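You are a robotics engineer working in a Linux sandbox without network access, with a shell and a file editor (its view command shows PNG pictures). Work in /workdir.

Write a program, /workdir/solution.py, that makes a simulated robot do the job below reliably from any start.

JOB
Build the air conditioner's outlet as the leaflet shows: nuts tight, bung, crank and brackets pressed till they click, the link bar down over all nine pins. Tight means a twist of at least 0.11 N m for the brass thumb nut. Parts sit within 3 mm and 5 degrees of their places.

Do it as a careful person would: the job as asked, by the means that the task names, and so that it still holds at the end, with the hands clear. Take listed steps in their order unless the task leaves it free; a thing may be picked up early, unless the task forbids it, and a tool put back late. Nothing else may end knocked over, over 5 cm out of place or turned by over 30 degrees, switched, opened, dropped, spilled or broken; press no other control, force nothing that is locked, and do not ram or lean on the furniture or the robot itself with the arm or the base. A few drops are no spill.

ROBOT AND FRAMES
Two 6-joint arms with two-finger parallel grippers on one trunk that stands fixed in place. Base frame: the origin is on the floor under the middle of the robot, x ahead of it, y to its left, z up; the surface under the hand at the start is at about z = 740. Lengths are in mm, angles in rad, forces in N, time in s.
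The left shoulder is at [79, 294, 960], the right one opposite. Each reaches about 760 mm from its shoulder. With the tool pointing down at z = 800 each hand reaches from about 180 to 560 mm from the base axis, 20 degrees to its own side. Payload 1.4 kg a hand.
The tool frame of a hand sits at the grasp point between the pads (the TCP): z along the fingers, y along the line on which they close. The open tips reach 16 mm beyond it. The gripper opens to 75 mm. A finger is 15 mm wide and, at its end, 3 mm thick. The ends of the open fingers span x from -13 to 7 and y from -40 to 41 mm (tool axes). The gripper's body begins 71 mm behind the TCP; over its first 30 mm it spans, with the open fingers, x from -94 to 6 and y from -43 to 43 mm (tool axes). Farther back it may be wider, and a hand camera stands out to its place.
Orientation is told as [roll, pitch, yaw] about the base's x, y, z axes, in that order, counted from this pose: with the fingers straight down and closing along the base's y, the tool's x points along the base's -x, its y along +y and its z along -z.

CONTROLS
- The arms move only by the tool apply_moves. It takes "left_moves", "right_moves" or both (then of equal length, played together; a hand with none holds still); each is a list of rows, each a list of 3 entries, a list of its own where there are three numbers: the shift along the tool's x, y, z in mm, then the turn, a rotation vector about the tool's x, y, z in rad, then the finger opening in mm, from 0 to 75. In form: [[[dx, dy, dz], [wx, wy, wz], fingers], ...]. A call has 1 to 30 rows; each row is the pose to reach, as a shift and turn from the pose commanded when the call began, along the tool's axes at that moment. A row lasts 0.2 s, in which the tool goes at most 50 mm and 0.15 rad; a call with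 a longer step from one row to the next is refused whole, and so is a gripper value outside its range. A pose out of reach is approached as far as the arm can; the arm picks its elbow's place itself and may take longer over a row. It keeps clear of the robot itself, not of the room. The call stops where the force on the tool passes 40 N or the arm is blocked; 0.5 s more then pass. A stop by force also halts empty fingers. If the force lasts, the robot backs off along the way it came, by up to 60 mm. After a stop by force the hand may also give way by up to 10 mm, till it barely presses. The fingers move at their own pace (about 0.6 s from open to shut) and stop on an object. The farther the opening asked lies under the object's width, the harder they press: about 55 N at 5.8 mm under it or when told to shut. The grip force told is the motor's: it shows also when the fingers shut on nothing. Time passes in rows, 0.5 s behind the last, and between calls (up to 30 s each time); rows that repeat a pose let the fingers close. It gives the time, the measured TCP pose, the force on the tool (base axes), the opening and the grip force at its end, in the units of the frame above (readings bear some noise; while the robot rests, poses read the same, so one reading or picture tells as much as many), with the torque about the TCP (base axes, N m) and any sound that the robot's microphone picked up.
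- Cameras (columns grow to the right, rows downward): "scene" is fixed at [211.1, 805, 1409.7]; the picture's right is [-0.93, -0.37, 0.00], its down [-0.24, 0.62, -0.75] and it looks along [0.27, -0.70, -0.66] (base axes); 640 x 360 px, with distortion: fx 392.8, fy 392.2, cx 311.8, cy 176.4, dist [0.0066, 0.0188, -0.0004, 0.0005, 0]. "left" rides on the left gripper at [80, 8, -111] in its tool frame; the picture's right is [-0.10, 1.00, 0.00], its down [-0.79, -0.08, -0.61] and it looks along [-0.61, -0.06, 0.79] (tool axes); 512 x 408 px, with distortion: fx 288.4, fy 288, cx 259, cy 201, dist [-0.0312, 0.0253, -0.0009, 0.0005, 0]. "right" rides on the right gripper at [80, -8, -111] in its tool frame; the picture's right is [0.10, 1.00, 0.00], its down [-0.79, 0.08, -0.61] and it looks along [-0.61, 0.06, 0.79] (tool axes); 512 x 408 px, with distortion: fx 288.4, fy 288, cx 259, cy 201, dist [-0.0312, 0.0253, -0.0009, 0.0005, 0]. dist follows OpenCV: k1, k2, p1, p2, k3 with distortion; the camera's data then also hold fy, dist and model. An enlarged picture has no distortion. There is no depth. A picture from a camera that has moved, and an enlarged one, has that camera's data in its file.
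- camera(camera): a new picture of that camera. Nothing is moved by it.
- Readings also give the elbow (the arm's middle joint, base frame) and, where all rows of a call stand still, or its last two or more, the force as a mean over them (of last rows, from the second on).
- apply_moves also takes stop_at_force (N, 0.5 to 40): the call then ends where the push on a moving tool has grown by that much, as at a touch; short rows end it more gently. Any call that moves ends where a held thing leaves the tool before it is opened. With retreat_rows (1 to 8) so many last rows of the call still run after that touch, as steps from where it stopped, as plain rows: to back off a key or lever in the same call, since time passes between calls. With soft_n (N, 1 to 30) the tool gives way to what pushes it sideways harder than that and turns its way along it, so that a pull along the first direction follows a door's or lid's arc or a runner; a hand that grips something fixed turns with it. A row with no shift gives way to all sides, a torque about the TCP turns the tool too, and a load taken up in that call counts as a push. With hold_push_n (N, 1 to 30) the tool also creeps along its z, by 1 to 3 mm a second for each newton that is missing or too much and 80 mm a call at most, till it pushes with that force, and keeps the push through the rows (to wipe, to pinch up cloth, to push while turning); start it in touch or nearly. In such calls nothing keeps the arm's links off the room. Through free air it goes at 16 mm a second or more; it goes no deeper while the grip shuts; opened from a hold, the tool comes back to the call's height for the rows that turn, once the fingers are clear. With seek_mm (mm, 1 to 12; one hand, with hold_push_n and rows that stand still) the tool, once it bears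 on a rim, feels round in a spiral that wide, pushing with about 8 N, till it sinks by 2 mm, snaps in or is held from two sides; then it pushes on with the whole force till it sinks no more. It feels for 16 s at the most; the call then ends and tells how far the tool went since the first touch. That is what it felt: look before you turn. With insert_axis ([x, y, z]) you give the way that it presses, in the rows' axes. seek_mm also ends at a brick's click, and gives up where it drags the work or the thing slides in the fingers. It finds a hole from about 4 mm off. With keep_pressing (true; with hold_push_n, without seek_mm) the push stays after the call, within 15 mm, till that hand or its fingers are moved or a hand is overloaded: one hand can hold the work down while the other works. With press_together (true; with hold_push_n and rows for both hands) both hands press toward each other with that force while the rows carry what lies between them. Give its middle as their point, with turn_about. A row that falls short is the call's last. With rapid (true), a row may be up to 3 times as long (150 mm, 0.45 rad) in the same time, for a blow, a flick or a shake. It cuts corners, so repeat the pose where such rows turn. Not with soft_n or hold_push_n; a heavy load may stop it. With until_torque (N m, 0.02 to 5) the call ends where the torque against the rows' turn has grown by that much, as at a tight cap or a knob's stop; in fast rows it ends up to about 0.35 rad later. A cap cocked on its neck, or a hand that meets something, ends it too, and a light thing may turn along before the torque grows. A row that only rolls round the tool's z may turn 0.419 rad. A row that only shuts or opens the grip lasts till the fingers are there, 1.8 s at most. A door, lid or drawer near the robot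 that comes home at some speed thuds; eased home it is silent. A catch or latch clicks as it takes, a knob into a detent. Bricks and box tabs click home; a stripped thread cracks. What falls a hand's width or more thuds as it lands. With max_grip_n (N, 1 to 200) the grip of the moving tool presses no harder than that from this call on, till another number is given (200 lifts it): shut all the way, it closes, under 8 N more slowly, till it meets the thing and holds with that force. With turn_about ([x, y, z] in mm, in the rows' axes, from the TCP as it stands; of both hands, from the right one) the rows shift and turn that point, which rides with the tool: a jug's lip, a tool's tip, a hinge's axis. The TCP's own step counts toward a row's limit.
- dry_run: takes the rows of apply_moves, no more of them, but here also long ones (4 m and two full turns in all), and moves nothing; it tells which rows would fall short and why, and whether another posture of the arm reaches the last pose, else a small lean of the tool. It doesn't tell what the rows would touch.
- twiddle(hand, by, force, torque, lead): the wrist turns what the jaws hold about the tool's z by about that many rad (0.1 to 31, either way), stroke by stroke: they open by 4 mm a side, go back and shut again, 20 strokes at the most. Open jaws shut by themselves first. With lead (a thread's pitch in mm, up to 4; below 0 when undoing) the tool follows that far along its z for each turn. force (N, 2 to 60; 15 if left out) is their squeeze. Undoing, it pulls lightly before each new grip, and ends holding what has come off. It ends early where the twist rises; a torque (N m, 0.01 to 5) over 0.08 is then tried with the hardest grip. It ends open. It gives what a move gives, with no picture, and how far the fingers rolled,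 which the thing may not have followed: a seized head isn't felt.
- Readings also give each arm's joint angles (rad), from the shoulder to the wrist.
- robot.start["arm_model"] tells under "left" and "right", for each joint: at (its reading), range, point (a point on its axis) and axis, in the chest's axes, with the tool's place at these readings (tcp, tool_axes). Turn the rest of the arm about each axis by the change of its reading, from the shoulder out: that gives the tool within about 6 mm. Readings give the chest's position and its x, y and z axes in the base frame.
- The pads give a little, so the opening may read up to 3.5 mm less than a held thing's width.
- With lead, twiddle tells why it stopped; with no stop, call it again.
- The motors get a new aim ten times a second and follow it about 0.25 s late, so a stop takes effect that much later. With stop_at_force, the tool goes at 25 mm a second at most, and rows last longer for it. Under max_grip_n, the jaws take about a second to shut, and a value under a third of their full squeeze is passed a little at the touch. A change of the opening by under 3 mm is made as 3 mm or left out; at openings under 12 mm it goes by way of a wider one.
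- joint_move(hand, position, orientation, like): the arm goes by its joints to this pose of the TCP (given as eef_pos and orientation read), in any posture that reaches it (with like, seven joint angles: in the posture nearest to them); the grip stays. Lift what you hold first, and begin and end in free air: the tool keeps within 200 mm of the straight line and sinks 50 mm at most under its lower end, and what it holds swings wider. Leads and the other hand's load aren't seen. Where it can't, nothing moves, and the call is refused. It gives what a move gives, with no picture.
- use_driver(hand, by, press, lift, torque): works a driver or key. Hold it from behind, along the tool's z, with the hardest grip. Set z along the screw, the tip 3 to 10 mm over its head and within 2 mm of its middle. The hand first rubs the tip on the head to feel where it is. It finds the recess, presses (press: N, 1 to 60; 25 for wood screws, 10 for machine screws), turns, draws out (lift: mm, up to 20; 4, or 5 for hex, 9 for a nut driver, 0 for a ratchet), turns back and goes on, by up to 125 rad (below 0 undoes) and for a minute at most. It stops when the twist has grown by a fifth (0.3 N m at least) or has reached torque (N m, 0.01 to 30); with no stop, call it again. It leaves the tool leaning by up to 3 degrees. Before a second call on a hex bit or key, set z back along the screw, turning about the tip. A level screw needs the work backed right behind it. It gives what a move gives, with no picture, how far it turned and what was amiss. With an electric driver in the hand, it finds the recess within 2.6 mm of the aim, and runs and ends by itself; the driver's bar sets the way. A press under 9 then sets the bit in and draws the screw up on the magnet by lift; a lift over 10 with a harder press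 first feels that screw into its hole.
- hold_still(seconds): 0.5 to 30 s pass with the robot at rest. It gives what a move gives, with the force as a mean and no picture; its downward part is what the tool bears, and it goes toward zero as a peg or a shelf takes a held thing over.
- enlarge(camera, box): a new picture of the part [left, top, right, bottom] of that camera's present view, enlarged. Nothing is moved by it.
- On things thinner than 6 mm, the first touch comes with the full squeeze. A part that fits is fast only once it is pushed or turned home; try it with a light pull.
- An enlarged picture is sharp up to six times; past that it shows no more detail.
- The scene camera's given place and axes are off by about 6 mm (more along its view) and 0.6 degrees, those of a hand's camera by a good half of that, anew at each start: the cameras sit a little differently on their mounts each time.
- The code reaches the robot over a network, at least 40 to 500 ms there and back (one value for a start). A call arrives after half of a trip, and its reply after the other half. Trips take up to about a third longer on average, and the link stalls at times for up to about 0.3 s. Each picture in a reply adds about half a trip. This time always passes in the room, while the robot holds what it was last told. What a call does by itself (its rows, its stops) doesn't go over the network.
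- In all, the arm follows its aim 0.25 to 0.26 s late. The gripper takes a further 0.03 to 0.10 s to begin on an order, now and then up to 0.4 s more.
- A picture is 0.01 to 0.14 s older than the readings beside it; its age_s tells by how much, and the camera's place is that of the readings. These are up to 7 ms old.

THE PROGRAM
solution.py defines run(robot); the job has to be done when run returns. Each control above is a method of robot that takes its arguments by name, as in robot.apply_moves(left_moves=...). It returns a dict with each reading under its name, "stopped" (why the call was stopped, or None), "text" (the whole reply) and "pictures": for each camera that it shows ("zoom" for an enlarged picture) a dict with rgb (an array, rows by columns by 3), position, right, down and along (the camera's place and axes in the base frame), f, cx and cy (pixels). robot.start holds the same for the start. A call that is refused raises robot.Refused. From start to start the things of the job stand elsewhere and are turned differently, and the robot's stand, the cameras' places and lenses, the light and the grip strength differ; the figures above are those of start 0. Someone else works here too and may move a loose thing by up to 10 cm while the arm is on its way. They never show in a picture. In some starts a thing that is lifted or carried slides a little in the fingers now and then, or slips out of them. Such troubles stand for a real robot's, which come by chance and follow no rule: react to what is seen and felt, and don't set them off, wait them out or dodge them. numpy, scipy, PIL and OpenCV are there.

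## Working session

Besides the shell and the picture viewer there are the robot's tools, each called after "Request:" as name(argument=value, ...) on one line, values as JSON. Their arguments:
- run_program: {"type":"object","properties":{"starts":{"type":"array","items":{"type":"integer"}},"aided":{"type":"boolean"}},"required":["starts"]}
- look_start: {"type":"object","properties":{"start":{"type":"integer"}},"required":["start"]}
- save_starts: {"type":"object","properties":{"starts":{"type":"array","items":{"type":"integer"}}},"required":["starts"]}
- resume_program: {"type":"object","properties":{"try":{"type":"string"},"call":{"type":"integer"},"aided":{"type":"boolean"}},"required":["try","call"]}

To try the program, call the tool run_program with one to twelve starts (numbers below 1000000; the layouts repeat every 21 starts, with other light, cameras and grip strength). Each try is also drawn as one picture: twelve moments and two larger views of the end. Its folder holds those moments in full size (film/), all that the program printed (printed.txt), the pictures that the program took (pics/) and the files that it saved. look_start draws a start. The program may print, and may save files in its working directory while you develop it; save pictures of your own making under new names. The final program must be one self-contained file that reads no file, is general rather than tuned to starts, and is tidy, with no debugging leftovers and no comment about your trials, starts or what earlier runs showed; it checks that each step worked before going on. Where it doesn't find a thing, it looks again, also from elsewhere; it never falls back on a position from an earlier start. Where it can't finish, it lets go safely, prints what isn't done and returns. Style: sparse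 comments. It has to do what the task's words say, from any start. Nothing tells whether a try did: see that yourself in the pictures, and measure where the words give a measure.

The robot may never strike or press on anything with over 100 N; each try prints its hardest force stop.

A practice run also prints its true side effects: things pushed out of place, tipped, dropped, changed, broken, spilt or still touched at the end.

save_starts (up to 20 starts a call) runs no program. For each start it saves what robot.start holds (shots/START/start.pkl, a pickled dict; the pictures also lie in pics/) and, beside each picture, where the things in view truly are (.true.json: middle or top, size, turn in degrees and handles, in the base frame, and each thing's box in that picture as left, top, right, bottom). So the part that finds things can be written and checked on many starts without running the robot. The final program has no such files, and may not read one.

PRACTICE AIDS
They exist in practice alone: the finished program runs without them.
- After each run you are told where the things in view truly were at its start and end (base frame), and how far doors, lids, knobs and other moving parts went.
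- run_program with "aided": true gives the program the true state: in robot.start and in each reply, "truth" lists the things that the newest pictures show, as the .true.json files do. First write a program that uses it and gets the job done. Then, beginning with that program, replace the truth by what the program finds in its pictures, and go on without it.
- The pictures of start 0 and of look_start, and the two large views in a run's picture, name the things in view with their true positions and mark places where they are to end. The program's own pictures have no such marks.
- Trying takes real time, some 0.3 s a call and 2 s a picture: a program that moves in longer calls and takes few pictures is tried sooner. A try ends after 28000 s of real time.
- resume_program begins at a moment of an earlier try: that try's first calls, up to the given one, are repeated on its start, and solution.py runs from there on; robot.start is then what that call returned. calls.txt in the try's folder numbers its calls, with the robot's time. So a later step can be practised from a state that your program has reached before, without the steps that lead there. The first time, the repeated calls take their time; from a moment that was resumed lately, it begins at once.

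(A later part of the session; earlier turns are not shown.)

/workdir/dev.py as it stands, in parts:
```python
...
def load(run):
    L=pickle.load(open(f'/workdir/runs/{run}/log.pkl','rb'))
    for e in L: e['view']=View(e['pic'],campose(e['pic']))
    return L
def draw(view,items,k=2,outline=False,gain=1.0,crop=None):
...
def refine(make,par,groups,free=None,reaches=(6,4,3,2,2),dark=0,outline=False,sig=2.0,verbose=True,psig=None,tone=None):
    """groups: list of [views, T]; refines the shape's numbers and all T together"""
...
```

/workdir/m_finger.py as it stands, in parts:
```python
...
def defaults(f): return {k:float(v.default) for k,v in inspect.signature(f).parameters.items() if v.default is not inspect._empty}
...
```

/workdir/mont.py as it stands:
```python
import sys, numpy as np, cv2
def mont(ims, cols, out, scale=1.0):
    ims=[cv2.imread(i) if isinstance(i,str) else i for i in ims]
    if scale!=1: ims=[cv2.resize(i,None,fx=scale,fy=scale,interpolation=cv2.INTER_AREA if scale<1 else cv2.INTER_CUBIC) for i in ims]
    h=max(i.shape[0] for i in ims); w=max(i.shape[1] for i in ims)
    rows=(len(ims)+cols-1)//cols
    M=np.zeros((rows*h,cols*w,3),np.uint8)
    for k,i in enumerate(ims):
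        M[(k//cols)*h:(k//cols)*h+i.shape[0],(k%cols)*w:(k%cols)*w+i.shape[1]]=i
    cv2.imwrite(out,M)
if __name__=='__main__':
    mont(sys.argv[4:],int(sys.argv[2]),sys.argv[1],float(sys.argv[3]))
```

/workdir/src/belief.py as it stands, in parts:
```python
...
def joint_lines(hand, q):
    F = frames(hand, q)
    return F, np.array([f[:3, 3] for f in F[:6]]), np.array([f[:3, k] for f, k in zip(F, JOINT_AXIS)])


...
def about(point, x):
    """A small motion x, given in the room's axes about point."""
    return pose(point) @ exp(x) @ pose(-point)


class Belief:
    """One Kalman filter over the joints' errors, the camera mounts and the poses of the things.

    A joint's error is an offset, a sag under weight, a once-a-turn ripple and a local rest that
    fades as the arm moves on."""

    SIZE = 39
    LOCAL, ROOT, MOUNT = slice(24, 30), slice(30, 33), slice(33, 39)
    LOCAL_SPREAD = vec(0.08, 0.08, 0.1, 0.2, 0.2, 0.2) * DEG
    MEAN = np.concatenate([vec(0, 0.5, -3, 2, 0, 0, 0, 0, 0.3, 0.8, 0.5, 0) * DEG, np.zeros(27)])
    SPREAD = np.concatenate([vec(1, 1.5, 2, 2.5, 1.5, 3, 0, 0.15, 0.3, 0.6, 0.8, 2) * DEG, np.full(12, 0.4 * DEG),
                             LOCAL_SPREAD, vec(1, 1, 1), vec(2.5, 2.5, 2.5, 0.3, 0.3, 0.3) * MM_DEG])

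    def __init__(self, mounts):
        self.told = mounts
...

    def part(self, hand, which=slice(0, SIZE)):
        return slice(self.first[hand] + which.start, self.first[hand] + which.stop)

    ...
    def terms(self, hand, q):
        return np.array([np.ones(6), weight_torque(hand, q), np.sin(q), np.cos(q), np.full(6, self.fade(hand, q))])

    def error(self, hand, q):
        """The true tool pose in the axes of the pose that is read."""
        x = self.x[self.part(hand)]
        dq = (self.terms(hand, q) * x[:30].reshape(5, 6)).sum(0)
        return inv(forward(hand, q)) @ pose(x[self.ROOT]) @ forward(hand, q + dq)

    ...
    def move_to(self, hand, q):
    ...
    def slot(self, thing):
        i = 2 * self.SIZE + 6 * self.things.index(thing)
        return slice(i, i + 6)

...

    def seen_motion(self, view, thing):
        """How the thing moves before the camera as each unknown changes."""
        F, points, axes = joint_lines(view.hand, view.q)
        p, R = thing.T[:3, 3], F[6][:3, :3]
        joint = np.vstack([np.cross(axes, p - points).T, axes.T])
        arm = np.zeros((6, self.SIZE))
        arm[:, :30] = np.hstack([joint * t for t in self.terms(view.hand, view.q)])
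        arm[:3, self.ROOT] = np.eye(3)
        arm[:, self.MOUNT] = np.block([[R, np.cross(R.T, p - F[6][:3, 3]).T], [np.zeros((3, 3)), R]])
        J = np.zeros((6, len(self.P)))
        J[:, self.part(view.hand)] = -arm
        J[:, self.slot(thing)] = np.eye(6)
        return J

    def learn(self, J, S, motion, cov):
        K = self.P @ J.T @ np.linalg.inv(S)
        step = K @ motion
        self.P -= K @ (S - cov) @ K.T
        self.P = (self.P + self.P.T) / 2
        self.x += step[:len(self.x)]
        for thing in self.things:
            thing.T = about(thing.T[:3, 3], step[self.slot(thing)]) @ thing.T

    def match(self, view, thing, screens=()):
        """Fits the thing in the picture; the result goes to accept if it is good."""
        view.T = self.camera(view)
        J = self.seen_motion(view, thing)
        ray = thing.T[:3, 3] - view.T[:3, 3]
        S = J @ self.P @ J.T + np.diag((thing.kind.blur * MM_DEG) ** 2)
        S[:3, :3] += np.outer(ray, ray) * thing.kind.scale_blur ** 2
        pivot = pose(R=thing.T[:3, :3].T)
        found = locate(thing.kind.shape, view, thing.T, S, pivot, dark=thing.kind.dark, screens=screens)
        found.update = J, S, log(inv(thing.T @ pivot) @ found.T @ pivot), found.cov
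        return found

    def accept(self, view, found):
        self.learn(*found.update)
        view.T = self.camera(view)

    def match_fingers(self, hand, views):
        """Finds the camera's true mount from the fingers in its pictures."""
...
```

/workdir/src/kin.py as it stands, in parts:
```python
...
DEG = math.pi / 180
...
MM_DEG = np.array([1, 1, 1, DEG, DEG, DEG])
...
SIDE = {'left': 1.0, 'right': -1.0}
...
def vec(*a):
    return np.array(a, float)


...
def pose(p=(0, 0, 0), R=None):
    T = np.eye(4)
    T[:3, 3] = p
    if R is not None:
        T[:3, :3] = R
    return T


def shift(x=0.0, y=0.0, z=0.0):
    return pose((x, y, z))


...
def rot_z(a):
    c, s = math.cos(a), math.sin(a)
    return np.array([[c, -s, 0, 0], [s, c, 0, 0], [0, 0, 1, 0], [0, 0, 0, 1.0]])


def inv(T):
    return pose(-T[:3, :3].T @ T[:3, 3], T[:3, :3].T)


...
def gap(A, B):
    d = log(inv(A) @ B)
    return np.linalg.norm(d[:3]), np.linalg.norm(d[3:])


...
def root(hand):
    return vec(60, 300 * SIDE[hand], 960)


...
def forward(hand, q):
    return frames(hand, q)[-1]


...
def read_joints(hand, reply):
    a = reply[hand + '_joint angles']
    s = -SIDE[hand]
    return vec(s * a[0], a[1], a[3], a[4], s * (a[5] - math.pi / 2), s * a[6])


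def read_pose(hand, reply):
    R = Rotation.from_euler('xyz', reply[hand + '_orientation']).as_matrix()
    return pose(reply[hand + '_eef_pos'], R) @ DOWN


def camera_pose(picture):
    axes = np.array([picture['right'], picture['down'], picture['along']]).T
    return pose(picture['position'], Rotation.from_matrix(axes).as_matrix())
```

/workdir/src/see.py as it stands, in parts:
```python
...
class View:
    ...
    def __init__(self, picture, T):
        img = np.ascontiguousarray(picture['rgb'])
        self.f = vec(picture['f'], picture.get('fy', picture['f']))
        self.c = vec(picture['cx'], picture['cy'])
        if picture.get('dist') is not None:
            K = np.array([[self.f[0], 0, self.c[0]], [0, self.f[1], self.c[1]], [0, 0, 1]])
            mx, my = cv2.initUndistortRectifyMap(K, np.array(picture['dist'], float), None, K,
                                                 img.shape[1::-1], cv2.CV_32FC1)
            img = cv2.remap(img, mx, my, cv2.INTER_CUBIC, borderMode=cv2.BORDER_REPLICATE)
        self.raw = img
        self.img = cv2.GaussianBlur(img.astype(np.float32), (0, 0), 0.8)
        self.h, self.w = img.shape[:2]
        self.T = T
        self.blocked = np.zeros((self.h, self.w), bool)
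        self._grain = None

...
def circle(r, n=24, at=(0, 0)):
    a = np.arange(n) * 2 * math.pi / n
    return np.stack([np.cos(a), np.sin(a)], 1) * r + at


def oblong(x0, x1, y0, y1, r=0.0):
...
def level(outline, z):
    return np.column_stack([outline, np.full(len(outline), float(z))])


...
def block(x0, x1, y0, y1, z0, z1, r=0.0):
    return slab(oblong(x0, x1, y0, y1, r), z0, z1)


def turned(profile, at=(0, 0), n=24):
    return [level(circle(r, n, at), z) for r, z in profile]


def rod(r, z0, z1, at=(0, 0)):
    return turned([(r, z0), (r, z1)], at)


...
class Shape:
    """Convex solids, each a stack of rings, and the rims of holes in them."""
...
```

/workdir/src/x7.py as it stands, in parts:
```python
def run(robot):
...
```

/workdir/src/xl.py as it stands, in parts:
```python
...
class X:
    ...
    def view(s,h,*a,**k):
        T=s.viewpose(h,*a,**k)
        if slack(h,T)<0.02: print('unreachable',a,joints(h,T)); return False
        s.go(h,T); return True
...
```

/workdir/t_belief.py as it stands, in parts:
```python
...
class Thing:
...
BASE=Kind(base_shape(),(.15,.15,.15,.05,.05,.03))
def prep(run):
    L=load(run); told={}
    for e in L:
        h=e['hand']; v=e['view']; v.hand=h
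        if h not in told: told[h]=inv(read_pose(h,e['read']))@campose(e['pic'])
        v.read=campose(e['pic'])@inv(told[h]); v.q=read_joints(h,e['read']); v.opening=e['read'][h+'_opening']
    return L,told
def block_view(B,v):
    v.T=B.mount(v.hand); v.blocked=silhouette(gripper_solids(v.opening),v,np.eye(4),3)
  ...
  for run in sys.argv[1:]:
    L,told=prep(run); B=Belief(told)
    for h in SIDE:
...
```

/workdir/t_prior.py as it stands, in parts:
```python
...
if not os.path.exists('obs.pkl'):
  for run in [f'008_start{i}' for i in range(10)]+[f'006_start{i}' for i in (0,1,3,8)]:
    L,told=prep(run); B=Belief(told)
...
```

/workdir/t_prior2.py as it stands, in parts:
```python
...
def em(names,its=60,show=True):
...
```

```bash
cd /workdir; python - <<'E'
from t_prior2 import *
M,mu=em(['off','grav','sin','cos','rootT','rootR','toolT'])
E
python - <<'E'
s=open('/workdir/src/belief.py').read()
a=s.index('    SIZE = 39'); b=s.index('    def part(')
s=s[:a]+'''    SIZE = 42
    LOCAL, ROOT, MOUNT = slice(24, 30), slice(30, 36), slice(36, 42)
    LOCAL_SPREAD = vec(0.07, 0.07, 0.09, 0.15, 0.15, 0.15) * DEG
    MEAN = np.concatenate([vec(0, 0.4, -0.3, 1, 0, 0) * DEG, vec(0, 0.02, 0.1, 0.3, 0.75, 0.2) * DEG, np.zeros(18),
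                           vec(0, 0, 0.5, 0, -0.65, 0) * MM_DEG, np.zeros(6)])
    SPREAD = np.concatenate([vec(0.35, 0.2, 0.2, 2, 1.3, 2.3) * DEG, vec(0, 0.02, 0.03, 0.08, 0.2, 0.8) * DEG,
                             np.full(12, 0.12 * DEG), LOCAL_SPREAD, vec(12, 10, 2, 0.15, 0.15, 0.3) * MM_DEG,
                             vec(2.5, 2.5, 2.5, 0.3, 0.3, 0.3) * MM_DEG])

    def __init__(self, start):
        self.told = {hand: inv(read_pose(hand, start)) @ camera_pose(start['pictures'][hand]) for hand in SIDE}
        self.first = {hand: i * self.SIZE for i, hand in enumerate(SIDE)}
        self.x = np.tile(self.MEAN, 2)
        self.P = np.diag(np.tile(self.SPREAD, 2) ** 2)
        self.q = {hand: read_joints(hand, start) for hand in SIDE}
        self.things = []
        for hand, q in self.q.items():
            T = forward(hand, q)
            J = self.hand_motion(hand, q, T[:3, 3])[:3]
            J[:, self.part(hand, self.MOUNT)] = 0
            S, noise = J @ self.P @ J.T, np.eye(3) * 4.0 ** 2
            self.learn(J, S + noise, T[:3, 3] - (T @ self.error(hand, q))[:3, 3], 0)

'''+s[b:]
s=s.replace("inv(forward(hand, q)) @ pose(x[self.ROOT]) @ forward(hand, q + dq)","inv(forward(hand, q)) @ about(root(hand), x[self.ROOT]) @ forward(hand, q + dq)")
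a=s.index('    def seen_motion'); b=s.index('    def learn')
s=s[:a]+'''    def hand_motion(self, hand, q, p):
        """How a point p that rides with the camera moves as each unknown changes."""
        def carried(R, origin):
            return np.block([[R, np.cross(R.T, p - origin).T], [np.zeros((3, 3)), R]])
        F, points, axes = joint_lines(hand, q)
        joint = np.vstack([np.cross(axes, p - points).T, axes.T])
        J = np.zeros((6, len(self.P)))
        J[:, self.part(hand)] = np.hstack([joint * t for t in self.terms(hand, q)] +
                                          [carried(np.eye(3), root(hand)), carried(F[6][:3, :3], F[6][:3, 3])])
        return J

'''+s[b:]
s=s.replace("        J = self.seen_motion(view, thing)\n","        J = -self.hand_motion(view.hand, view.q, thing.T[:3, 3])\n        J[:, self.slot(thing)] = np.eye(6)\n")
s=s.replace("A joint's error is an offset, a sag under weight, a once-a-turn ripple and a local rest that\n    fades as the arm moves on.","A joint's error is an offset, a sag under weight, a once-a-turn ripple and a local rest that\n    fades as the arm moves on; the arm's foot may be off as well.")
open('/workdir/src/belief.py','w').write(s)
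t=open('/workdir/t_belief.py').read().replace("B=Belief(told)","B=Belief(startof(run))").replace("def block_view","def startof(run): return pickle.load(open('shots/%s/start.pkl'%run.split('start')[1],'rb'))\ndef block_view")
open('/workdir/t_belief.py','w').write(t)
E
python t_belief.py 008_start0 008_start3 006_start1 | sed 's/ 0\.[01]s//g'
```

```text
['off', 'grav', 'sin', 'cos', 'rootT', 'rootR', 'toolT'] ll 3649 chi 0.92
    off mean [-0.06  0.38 -0.12  0.91 -0.35 -0.32] sd [0.28 0.14 0.07 1.8  1.05 2.2 ]
    grav mean [ 0.   -0.01  0.13  0.11  1.35 -0.71] sd [1.41 0.   0.02 0.02 0.12 0.36]
    sin mean [ 0.02  0.28 -0.34  0.31  0.51 -0.06] sd [0.15 0.01 0.03 0.04 0.03 0.04]
    cos mean [ 0.02 -0.01  0.03  0.52  0.28  0.05] sd [0.04 0.06 0.02 0.03 0.46 0.01]
    rootT mean [6.21 0.33 0.1 ] sd [8.16 3.03 0.97]
    rootR mean [-0.04 -0.58 -0.06] sd [0.15 0.03 0.28]
    toolT mean [-0.55  0.51 -1.27] sd [0.66 0.58 0.4 ]
left True [ 0.99 -2.75 -0.74 -0.01 -0.02 -0.01]
right True [-2.16  0.75  0.33  0.    0.07  0.09]
0:0.99/218 [10.7 2.17] 1:0.97/282 [2.6 0.27] 2:0.78/146 [0.5 0.10] 3:0.71/141 [0.4 0.07] 4:0.98/286 [0.4 0.06] 5:1.00/183 [0.4 0.16] 6:0.97/289 [0.5 0.07] 7:0.99/192 [0.4 0.18] 10:0.99/79 [2.7 0.23] 11:1.00/151 [1.2 0.14] 12:0.99/155 [1.5 0.16] 13:0.99/167 [0.9 0.09] 14:0.97/18 [3.3 0.30] 17:0.98/193 [5.6 1.11] 18:0.98/218 [2.2 0.25] 19:0.96/91 [0.6 0.09] 20:0.94/166 [0.2 0.13] 21:0.99/212 [0.6 0.07] 22:0.97/171 [0.5 0.05] 23:0.98/221 [0.5 0.04] 24:0.96/194 [0.4 0.04] 27:0.93/69 [1.2 0.11] 28:0.94/85 [0.8 0.09] 29:1.00/182 [0.5 0.06] 30:0.98/105 [0.6 0.05]
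left True [ 4.46  3.27 -1.05  0.15 -0.   -0.23]
right True [ 1.74 -3.09  1.05  0.17 -0.26 -0.41]
0:0.98/185 [9.9 1.13] 1:0.99/194 [3.5 0.31] 2:0.52/187 [0.6 0.34] 3:0.60/149 [0.4 0.12] 4:0.98/201 [0.4 0.07] 5:0.73/260 [0.5 0.18] 6:0.98/206 [0.3 0.05] 7:0.70/256 [0.5 0.07] 10:0.99/35 [3.0 0.27] 11:0.93/100 [1.1 0.11] 12:0.99/177 [1.1 0.08] 13:0.97/140 [1.7 0.15] 17:0.98/180 [12.2 2.51] 18:0.97/214 [2.5 0.34] 19:0.93/174 [0.6 0.18] 20:0.74/184 [0.2 0.06] 21:0.97/223 [0.4 0.06] 22:0.78/223 [0.6 0.14] 23:0.98/223 [1.0 0.13] 24:0.76/211 [0.3 0.05] 27:1.00/51 [0.7 0.11] 28:0.98/127 [0.9 0.09] 29:0.99/152 [0.6 0.13] 30:0.97/160 [0.8 0.15]
left True [0. 0. 0. 0. 0. 0.]
right True [0. 0. 0. 0. 0. 0.]
0:0.97/186 [15.2 3.04] 1:1.00/155 [2.9 0.55] 2:1.00/180 [3.5 0.24] 3:1.00/211 [1.9 0.23] 4:1.00/200 [1.0 0.12] 5:0.97/151 [0.8 0.15] 6:0.99/253 [2.1 0.22] 7:0.99/250 [0.7 0.09] 8:0.99/275 [1.2 0.18] 9:0.98/258 [1.7 0.28] 10:0.98/256 [2.2 0.32] 11:0.96/270 [1.3 0.18] 12:0.97/299 [1.2 0.17] 13:0.99/277 [0.8 0.19] 14:0.99/219 [1.4 0.19] 15:0.99/215 [0.8 0.12] 16:0.98/164 [0.9 0.17] 17:0.97/227 [0.9 0.19] 18:1.00/203 [0.5 0.13] 19:0.99/267 [1.2 0.21] 20:0.97/253 [1.3 0.21] 21:0.99/253 [1.3 0.17] 22:0.98/211 [3.2 2.87] 23:1.00/184 [0.6 0.80] 24:0.98/217 [2.7 0.17] 25:0.98/224 [0.9 0.19] 26:0.98/188 [1.8 0.19] 27:0.98/225 [1.1 0.12] 28:0.97/268 [1.0 0.17] 29:0.98/297 [2.2 0.27] 30:0.98/239 [1.4 0.19] 31:0.99/267 [1.6 0.19] 32:0.97/260 [1.3 0.21] 33:0.99/240 [1.8 0.23] 34:0.98/245 [1.6 0.21] 35:0.98/234 [1.4 0.19] 36:0.98/170 [1.1 0.15] 37:0.98/179 [0.4 0.05] 38:0.99/199 [1.0 0.14] 39:0.98/196 [0.5 0.07] 40:0.98/185 [1.0 0.11] 41:0.98/197 [1.2 0.19] 42:0.98/181 [2.0 0.21] 43:1.00/215 [0.9 0.30]
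```

```bash
cd /workdir; python - <<'E'
from dev import *
L=load('009_start0')
print({k:v for k,v in L[0]['pic'].items() if k!='rgb'}); print({k:v for k,v in L[1]['pic'].items() if k!='rgb'})
# register zooms against the wide picture
for run in ['008_start0','008_start3','008_start5']:
  L=load(run)
  for a,b in ((4,5),(6,7),(21,22),(23,24)):
    w,z=L[a]['view'],L[b]['view']
    uv=np.stack(np.meshgrid(np.arange(z.w),np.arange(z.h)),-1)
    up=cv2.remap(w.raw,*(((uv-z.c)/z.f*w.f+w.c).astype(np.float32).transpose(2,0,1)),cv2.INTER_CUBIC)
    g=lambda i,s:cv2.GaussianBlur(cv2.cvtColor(i,cv2.COLOR_RGB2GRAY).astype(np.float32),(0,0),s)
    M=np.eye(2,3,dtype=np.float32); cc,M=cv2.findTransformECC(g(z.raw,3),g(up,2),M,cv2.MOTION_AFFINE,(3,100,1e-6))
    print(run,'k %.2f'%(z.f[0]/w.f[0]),'shift(wide px)',(M@vec(256,204,1)-vec(256,204))*w.f[0]/z.f[0],'scale',(np.diag(M)-1)*100,round(cc,4))
E
```

```text
{'position': array([406.5, 116.9, 923.1]), 'right': array([0.32, 0.94, 0.07]), 'down': array([ 0.02, -0.08,  1.  ]), 'along': array([ 0.95, -0.32, -0.04]), 'f': 288.4, 'cx': 259.0, 'cy': 201.0, 'fy': 288.0, 'dist': array([-0.03,  0.03, -0.  ,  0.  ,  0.  ]), 'model': 'radial', 'age_s': 0.032}
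{'position': array([406.5, 116.9, 923.1]), 'right': array([0.32, 0.94, 0.07]), 'down': array([ 0.02, -0.08,  1.  ]), 'along': array([ 0.95, -0.32, -0.04]), 'f': 1302.8, 'cx': 725.2, 'cy': 871.8, 'age_s': 0.02}
008_start0 k 2.99 shift(wide px) [-0.23 -0.29] scale [-0.01 -0.67] 0.9975
008_start0 k 2.99 shift(wide px) [-0.24 -0.24] scale [-0.09 -0.51] 0.9966
008_start0 k 2.99 shift(wide px) [-0.27 -0.26] scale [ 0.07 -0.81] 0.9981
008_start0 k 2.99 shift(wide px) [-0.3  -0.25] scale [-0.06 -0.65] 0.9984
008_start3 k 2.99 shift(wide px) [-0.33 -0.22] scale [0.03 0.22] 0.9979
008_start3 k 2.99 shift(wide px) [-0.3  -0.24] scale [-0.02  0.24] 0.998
008_start3 k 2.99 shift(wide px) [-0.26 -0.29] scale [-0.01  0.15] 0.9978
008_start3 k 2.99 shift(wide px) [-0.3  -0.25] scale [-0.02  0.31] 0.9979
008_start5 k 2.99 shift(wide px) [-0.28 -0.37] scale [ 0.05 -0.59] 0.9969
008_start5 k 2.99 shift(wide px) [-0.27 -0.33] scale [-0.18 -0.46] 0.9965
008_start5 k 2.99 shift(wide px) [-0.31 -0.41] scale [ 0.07 -0.71] 0.9973
008_start5 k 2.99 shift(wide px) [-0.27 -0.35] scale [ 0.03 -0.54] 0.9978
```

```bash
cd /workdir; python - <<'E'
from dev import *
for s in range(10):
  L=load(f'008_start{s}'); o=[]
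  for a,b in ((4,5),(6,7),(21,22),(23,24),(1,2),(1,3)):
    w,z=L[a]['view'],L[b]['view']; w.c=w.c-.5; z.c=z.c-.5
    uv=np.stack(np.meshgrid(np.arange(z.w),np.arange(z.h)),-1)
    up=cv2.remap(w.raw,*(((uv-z.c)/z.f*w.f+w.c).astype(np.float32).transpose(2,0,1)),cv2.INTER_CUBIC); w.c=w.c+.5
    g=lambda i,s:cv2.GaussianBlur(cv2.cvtColor(i,cv2.COLOR_RGB2GRAY).astype(np.float32),(0,0),s)
    M=np.eye(2,3,dtype=np.float32); cc,M=cv2.findTransformECC(g(z.raw,3),g(up,2),M,cv2.MOTION_AFFINE,(3,100,1e-6))
    o.append(np.r_[(M@vec(256,204,1)-vec(256,204))*w.f[0]/z.f[0],(np.diag(M)-1)*100])
  P=L[4]['pic']; print(s,P['f'],P['fy'],P['cx'],P['cy'],[float(x) for x in P['dist']],'fy/f %.2f'%(100*(P['fy']/P['f']-1)),np.mean(o[:4],0),o[4],o[5])
E
cat runs/008_start0/pics/0*_zoom.json | head -c 600
```

```text
0 288.4 288.0 259.0 201.0 [-0.0312, 0.0253, -0.0009, 0.0005, 0.0] fy/f -0.14 [ 0.07  0.08 -0.03 -0.65] [ 0.08  0.12 -0.28 -0.33] [ 0.04  0.01 -0.17 -0.31]
1 288.4 288.0 259.0 201.0 [-0.0312, 0.0253, -0.0009, 0.0005, 0.0] fy/f -0.14 [ 0.05 -0.07 -0.05 -0.44] [-0.02  0.08 -0.37 -0.48] [-0.08 -0.02 -0.92 -0.68]
2 288.4 288.0 259.0 201.0 [-0.0312, 0.0253, -0.0009, 0.0005, 0.0] fy/f -0.14 [0.03 0.02 0.01 0.11] [-0.05  0.04 -0.73  0.09] [ 0.16  0.07 -0.07  0.13]
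3 288.4 288.0 259.0 201.0 [-0.0312, 0.0253, -0.0009, 0.0005, 0.0] fy/f -0.14 [0.04 0.08 0.   0.24] [ 0.01  0.06 -0.42  0.25] [ 0.09  0.05 -0.36  0.11]
4 288.4 288.0 259.0 201.0 [-0.0312, 0.0253, -0.0009, 0.0005, 0.0] fy/f -0.14 [ 0.08  0.02 -0.03 -0.29] [ 0.03  0.26 -0.44  0.4 ] [ 0.15  0.18 -0.03  0.28]
5 288.4 288.0 259.0 201.0 [-0.0312, 0.0253, -0.0009, 0.0005, 0.0] fy/f -0.14 [ 0.05 -0.03 -0.01 -0.58] [ 0.02  0.09 -0.24 -0.49] [ 0.    0.04 -0.38 -0.61]
6 288.4 288.0 259.0 201.0 [-0.0312, 0.0253, -0.0009, 0.0005, 0.0] fy/f -0.14 [ 0.04  0.03  0.   -0.51] [ 0.03  0.13 -0.28 -0.08] [ 0.1   0.03 -0.17 -0.41]
7 288.4 288.0 259.0 201.0 [-0.0312, 0.0253, -0.0009, 0.0005, 0.0] fy/f -0.14 [ 0.06  0.01 -0.01 -0.14] [-0.03  0.11 -0.53  0.42] [0.16 0.19 0.02 0.1 ]
8 288.4 288.0 259.0 201.0 [-0.0312, 0.0253, -0.0009, 0.0005, 0.0] fy/f -0.14 [ 0.04 -0.05 -0.09 -0.37] [-0.03  0.08 -0.21 -0.43] [ 0.18 -0.11 -0.7  -0.35]
9 288.4 288.0 259.0 201.0 [-0.0312, 0.0253, -0.0009, 0.0005, 0.0] fy/f -0.14 [ 0.05 -0.   -0.01 -0.44] [ 0.02 -0.01 -0.06 -0.75] [ 0.13 -0.03 -0.23 -0.5 ]
{"position": [343.6, 127.6, 995.9], "right": [0.2705, 0.9626, 0.0136], "down": [0.6449, -0.1917, 0.7399], "along": [0.7148, -0.1914, -0.6726], "f": 1143.7, "cx": 567.6, "cy": 232.4, "age_s": 0.049}{"position": [343.6, 127.6, 995.9], "right": [0.2705, 0.9626, 0.0136], "down": [0.6449, -0.1917, 0.7398], "along": [0.7148, -0.1913, -0.6727], "f": 1145.9, "cx": -55.9, "cy": 282.6, "age_s": 0.038}{"position": [343.4, 127.8, 995.4], "right": [0.2705, 0.9627, 0.0134], "down": [0.6458, -0.1917, 0.739], "along": [0.714, -0.1912, -0.6735], "f": 862.0, "cx": 260.0, "cy": 244.1, "age_s": 0.044}{"position":
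```

```bash
cd /workdir; python - <<'E'
from dev import *
L=load('009_start0')
for a,b in [(14,i) for i in range(15,21)]+[(7,11),(7,13),(47,48),(51,52),(53,54),(61,62)]:
    w,z=L[a]['view'],L[b]['view']
    uv=np.stack(np.meshgrid(np.arange(z.w),np.arange(z.h)),-1)
    up=cv2.remap(w.raw,*(((uv-z.c+.5)/z.f*w.f+w.c-.5).astype(np.float32).transpose(2,0,1)),cv2.INTER_CUBIC); k=z.f[0]/w.f[0]
    def g(i,s):
        i=cv2.cvtColor(i,cv2.COLOR_RGB2GRAY).astype(np.float32); return cv2.GaussianBlur(i,(0,0),s)-cv2.GaussianBlur(i,(0,0),k*4)
    M=np.eye(2,3,dtype=np.float32); cc,M=cv2.findTransformECC(g(z.raw,k),g(up,k*.7),M,cv2.MOTION_AFFINE,(3,100,1e-6))
    print('at',(vec(256,204)-z.c)/z.f*w.f+w.c,'k %.1f'%k,(M@vec(256,204,1)-vec(256,204))/k,(np.diag(M)-1)*100,round(cc,3))
E
```

```text
at [155.13  53.37] k 4.5 [0.07 0.02] [0.05 0.  ] 0.989
at [155.23 128.89] k 4.5 [0.04 0.  ] [ 0.05 -0.19] 0.988
at [255.89  53.44] k 4.5 [0.05 0.01] [ 0.03 -0.09] 0.987
at [255.97 129.1 ] k 4.5 [0.03 0.04] [-0.01  0.02] 0.986
at [356.67  53.5 ] k 4.5 [ 0.01 -0.04] [-0.11 -0.15] 0.98
at [356.61 128.92] k 4.5 [0.01 0.01] [-0.01 -0.22] 0.983
at [255.97 129.1 ] k 4.5 [0.14 0.05] [ 0.02 -0.12] 0.984
at [356.61 128.92] k 4.5 [0.17 0.06] [-0.01 -0.05] 0.978
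at [259.47 135.15] k 1.5 [-0.03  0.15] [ 0.   -0.43] 0.956
at [257.05 135.15] k 1.5 [-0.02  0.42] [ 0.   -0.95] 0.947
at [260.06 118.95] k 2.0 [0.06 0.03] [ 0.   -0.13] 0.986
at [258.39 119.3 ] k 2.0 [ 0.03 -0.02] [-0.02 -0.16] 0.99
```

```bash
cd /workdir; sed -i "s/self.c = vec(picture\['cx'\], picture\['cy'\])/self.c = vec(picture['cx'], picture['cy']) - 0.5/" src/see.py
cat > m_base2.py <<'E'
from t_belief import *
from m_finger import defaults
def base(t=4,rx1=112,ry0=2,ry1=24,rz=15,hx=95,hy=13,hr=4,wx=112,wy=59.7,wz=22,sx=195,sw=9,sy=-39,sl=16,sz=15,iw=4.3,il=10.3,dx=-20,dy=42,dz=13,dr=9.05,di=4.9,s1=132,s2=184,sty=13,br=6,bz=22,sr=2.7,top=38,w0=63,w1=63,l=205,t0=3,st=1.6,w2=63):
    S=[block(-l,l,-w0,w1,t0,t),block(-l,rx1,ry0,ry1,t,rz),block(-l,wx,wy,w2,t,wz),rod(dr,t,dz,(dx,dy))]
    H=[level(circle(hr,16,(hx-40*i,hy)),rz) for i in range(8)]+[level(circle(di,20,(dx,dy)),dz)]
    for s in (-1,1):
        S.append(block(s*sx-sw,s*sx+sw,sy-sl,sy+sl,t,sz,2)); H.append(level(oblong(s*sx-iw,s*sx+iw,sy-il,sy+il),sz))
    for x in (s1,s2): S+=[rod(br,t,bz,(x,sty)),turned([(sr,bz),(sr,36),(st,top)],(x,sty))]
    return Shape(S,H,2.5)
G=[]
for run in [f'008_start{i}' for i in (0,1,3,4,5,6,8,9)]+['005_start0','009_start0']:
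    L,told=prep(run) if run[:3]!='009' else (None,None)
    if L is None: continue
    B=Belief(startof(run))
    for h in SIDE: B.match_fingers(h,[e['view'] for e in L if e['hand']==h and e['name'] in('g75','gz75','gz20')] or [e['view'] for e in L if e['hand']==h and e['view'].opening>5 and 'dist' in e['pic']][:3])
    tr=json.load(open(glob.glob('shots/%s/pics/*scene*true.json'%run.split('start')[1])[0]))['things'][0]; b=Thing(BASE); B.put(b,pose(tr['centre'][:2]+[740])@rot_z(tr['yaw']*DEG),(1,1,.2,.05,.05,1))
    last=None
    for e in L:
        v=e['view']
        if v.opening<5: continue
        block_view(B,v); B.move_to(v.hand,v.q); f=B.match(v,b)
        if f.amount>60 and f.score>.45:
            B.accept(v,f); v._grain=None
            if last is not None and gap(last,v.read)[0]<2 and e['name']!='g75' and e['name']!='gz75': v.T=G[-1][0][0].T; G[-1][0].append(v)
            else: G.append([[v],b.T])
            last=v.read
    del L
print(len(G))
par=defaults(base); par=refine(base,par,G,[k for k in par if k not in('hx','hy','rz')],(4,3,3,2),psig=(1,1,1,.01,.01,.01),sig=.5)
S=base(**par); Z=[(v,g[1]) for g in G for v in g[0] if v.f[0]>500]
mont([draw(v,[(S,T)],1) for v,T in (Z[8],Z[22],Z[-6],Z[-2])],2,'v/a.png')
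E
python m_base2.py; python m_finger.py | grep med
```

```text
123
med res 0.22 t=4.31(0.02) rx1=111.89(0.03) ry0=1.95(0.01) ry1=24.00(0.01) hr=4.29(0.01) wx=111.65(0.04) wy=60.21(0.02) wz=22.50(0.02) sx=195.08(0.03) sw=9.04(0.02) sy=-39.01(0.03) sl=15.88(0.02) sz=14.97(0.03) iw=4.28(0.02) il=10.30(0.03) dx=-20.05(0.02) dy=42.11(0.03) dz=13.13(0.03) dr=9.10(0.01) di=5.19(0.02) s1=131.92(0.02) s2=183.95(0.03) sty=13.06(0.02) br=5.89(0.01) bz=22.03(0.03) sr=2.55(0.01) top=37.88(0.05) w0=63.08(0.02) w1=63.41(0.03) l=204.90(0.03) t0=4.22(0.03) st=2.35(0.02) w2=63.40(0.02)
med res 0.69 
med res 0.30 x0=-2.96 t0=2.40 zk=-11.44 xk=-26.02 tk=7.46 xb=6.90 x2=-49.10 t2=15.91 xc=7.37 g2=2.54 y0=0.13 t1=2.73 x1=-6.33 xd=5.75
```

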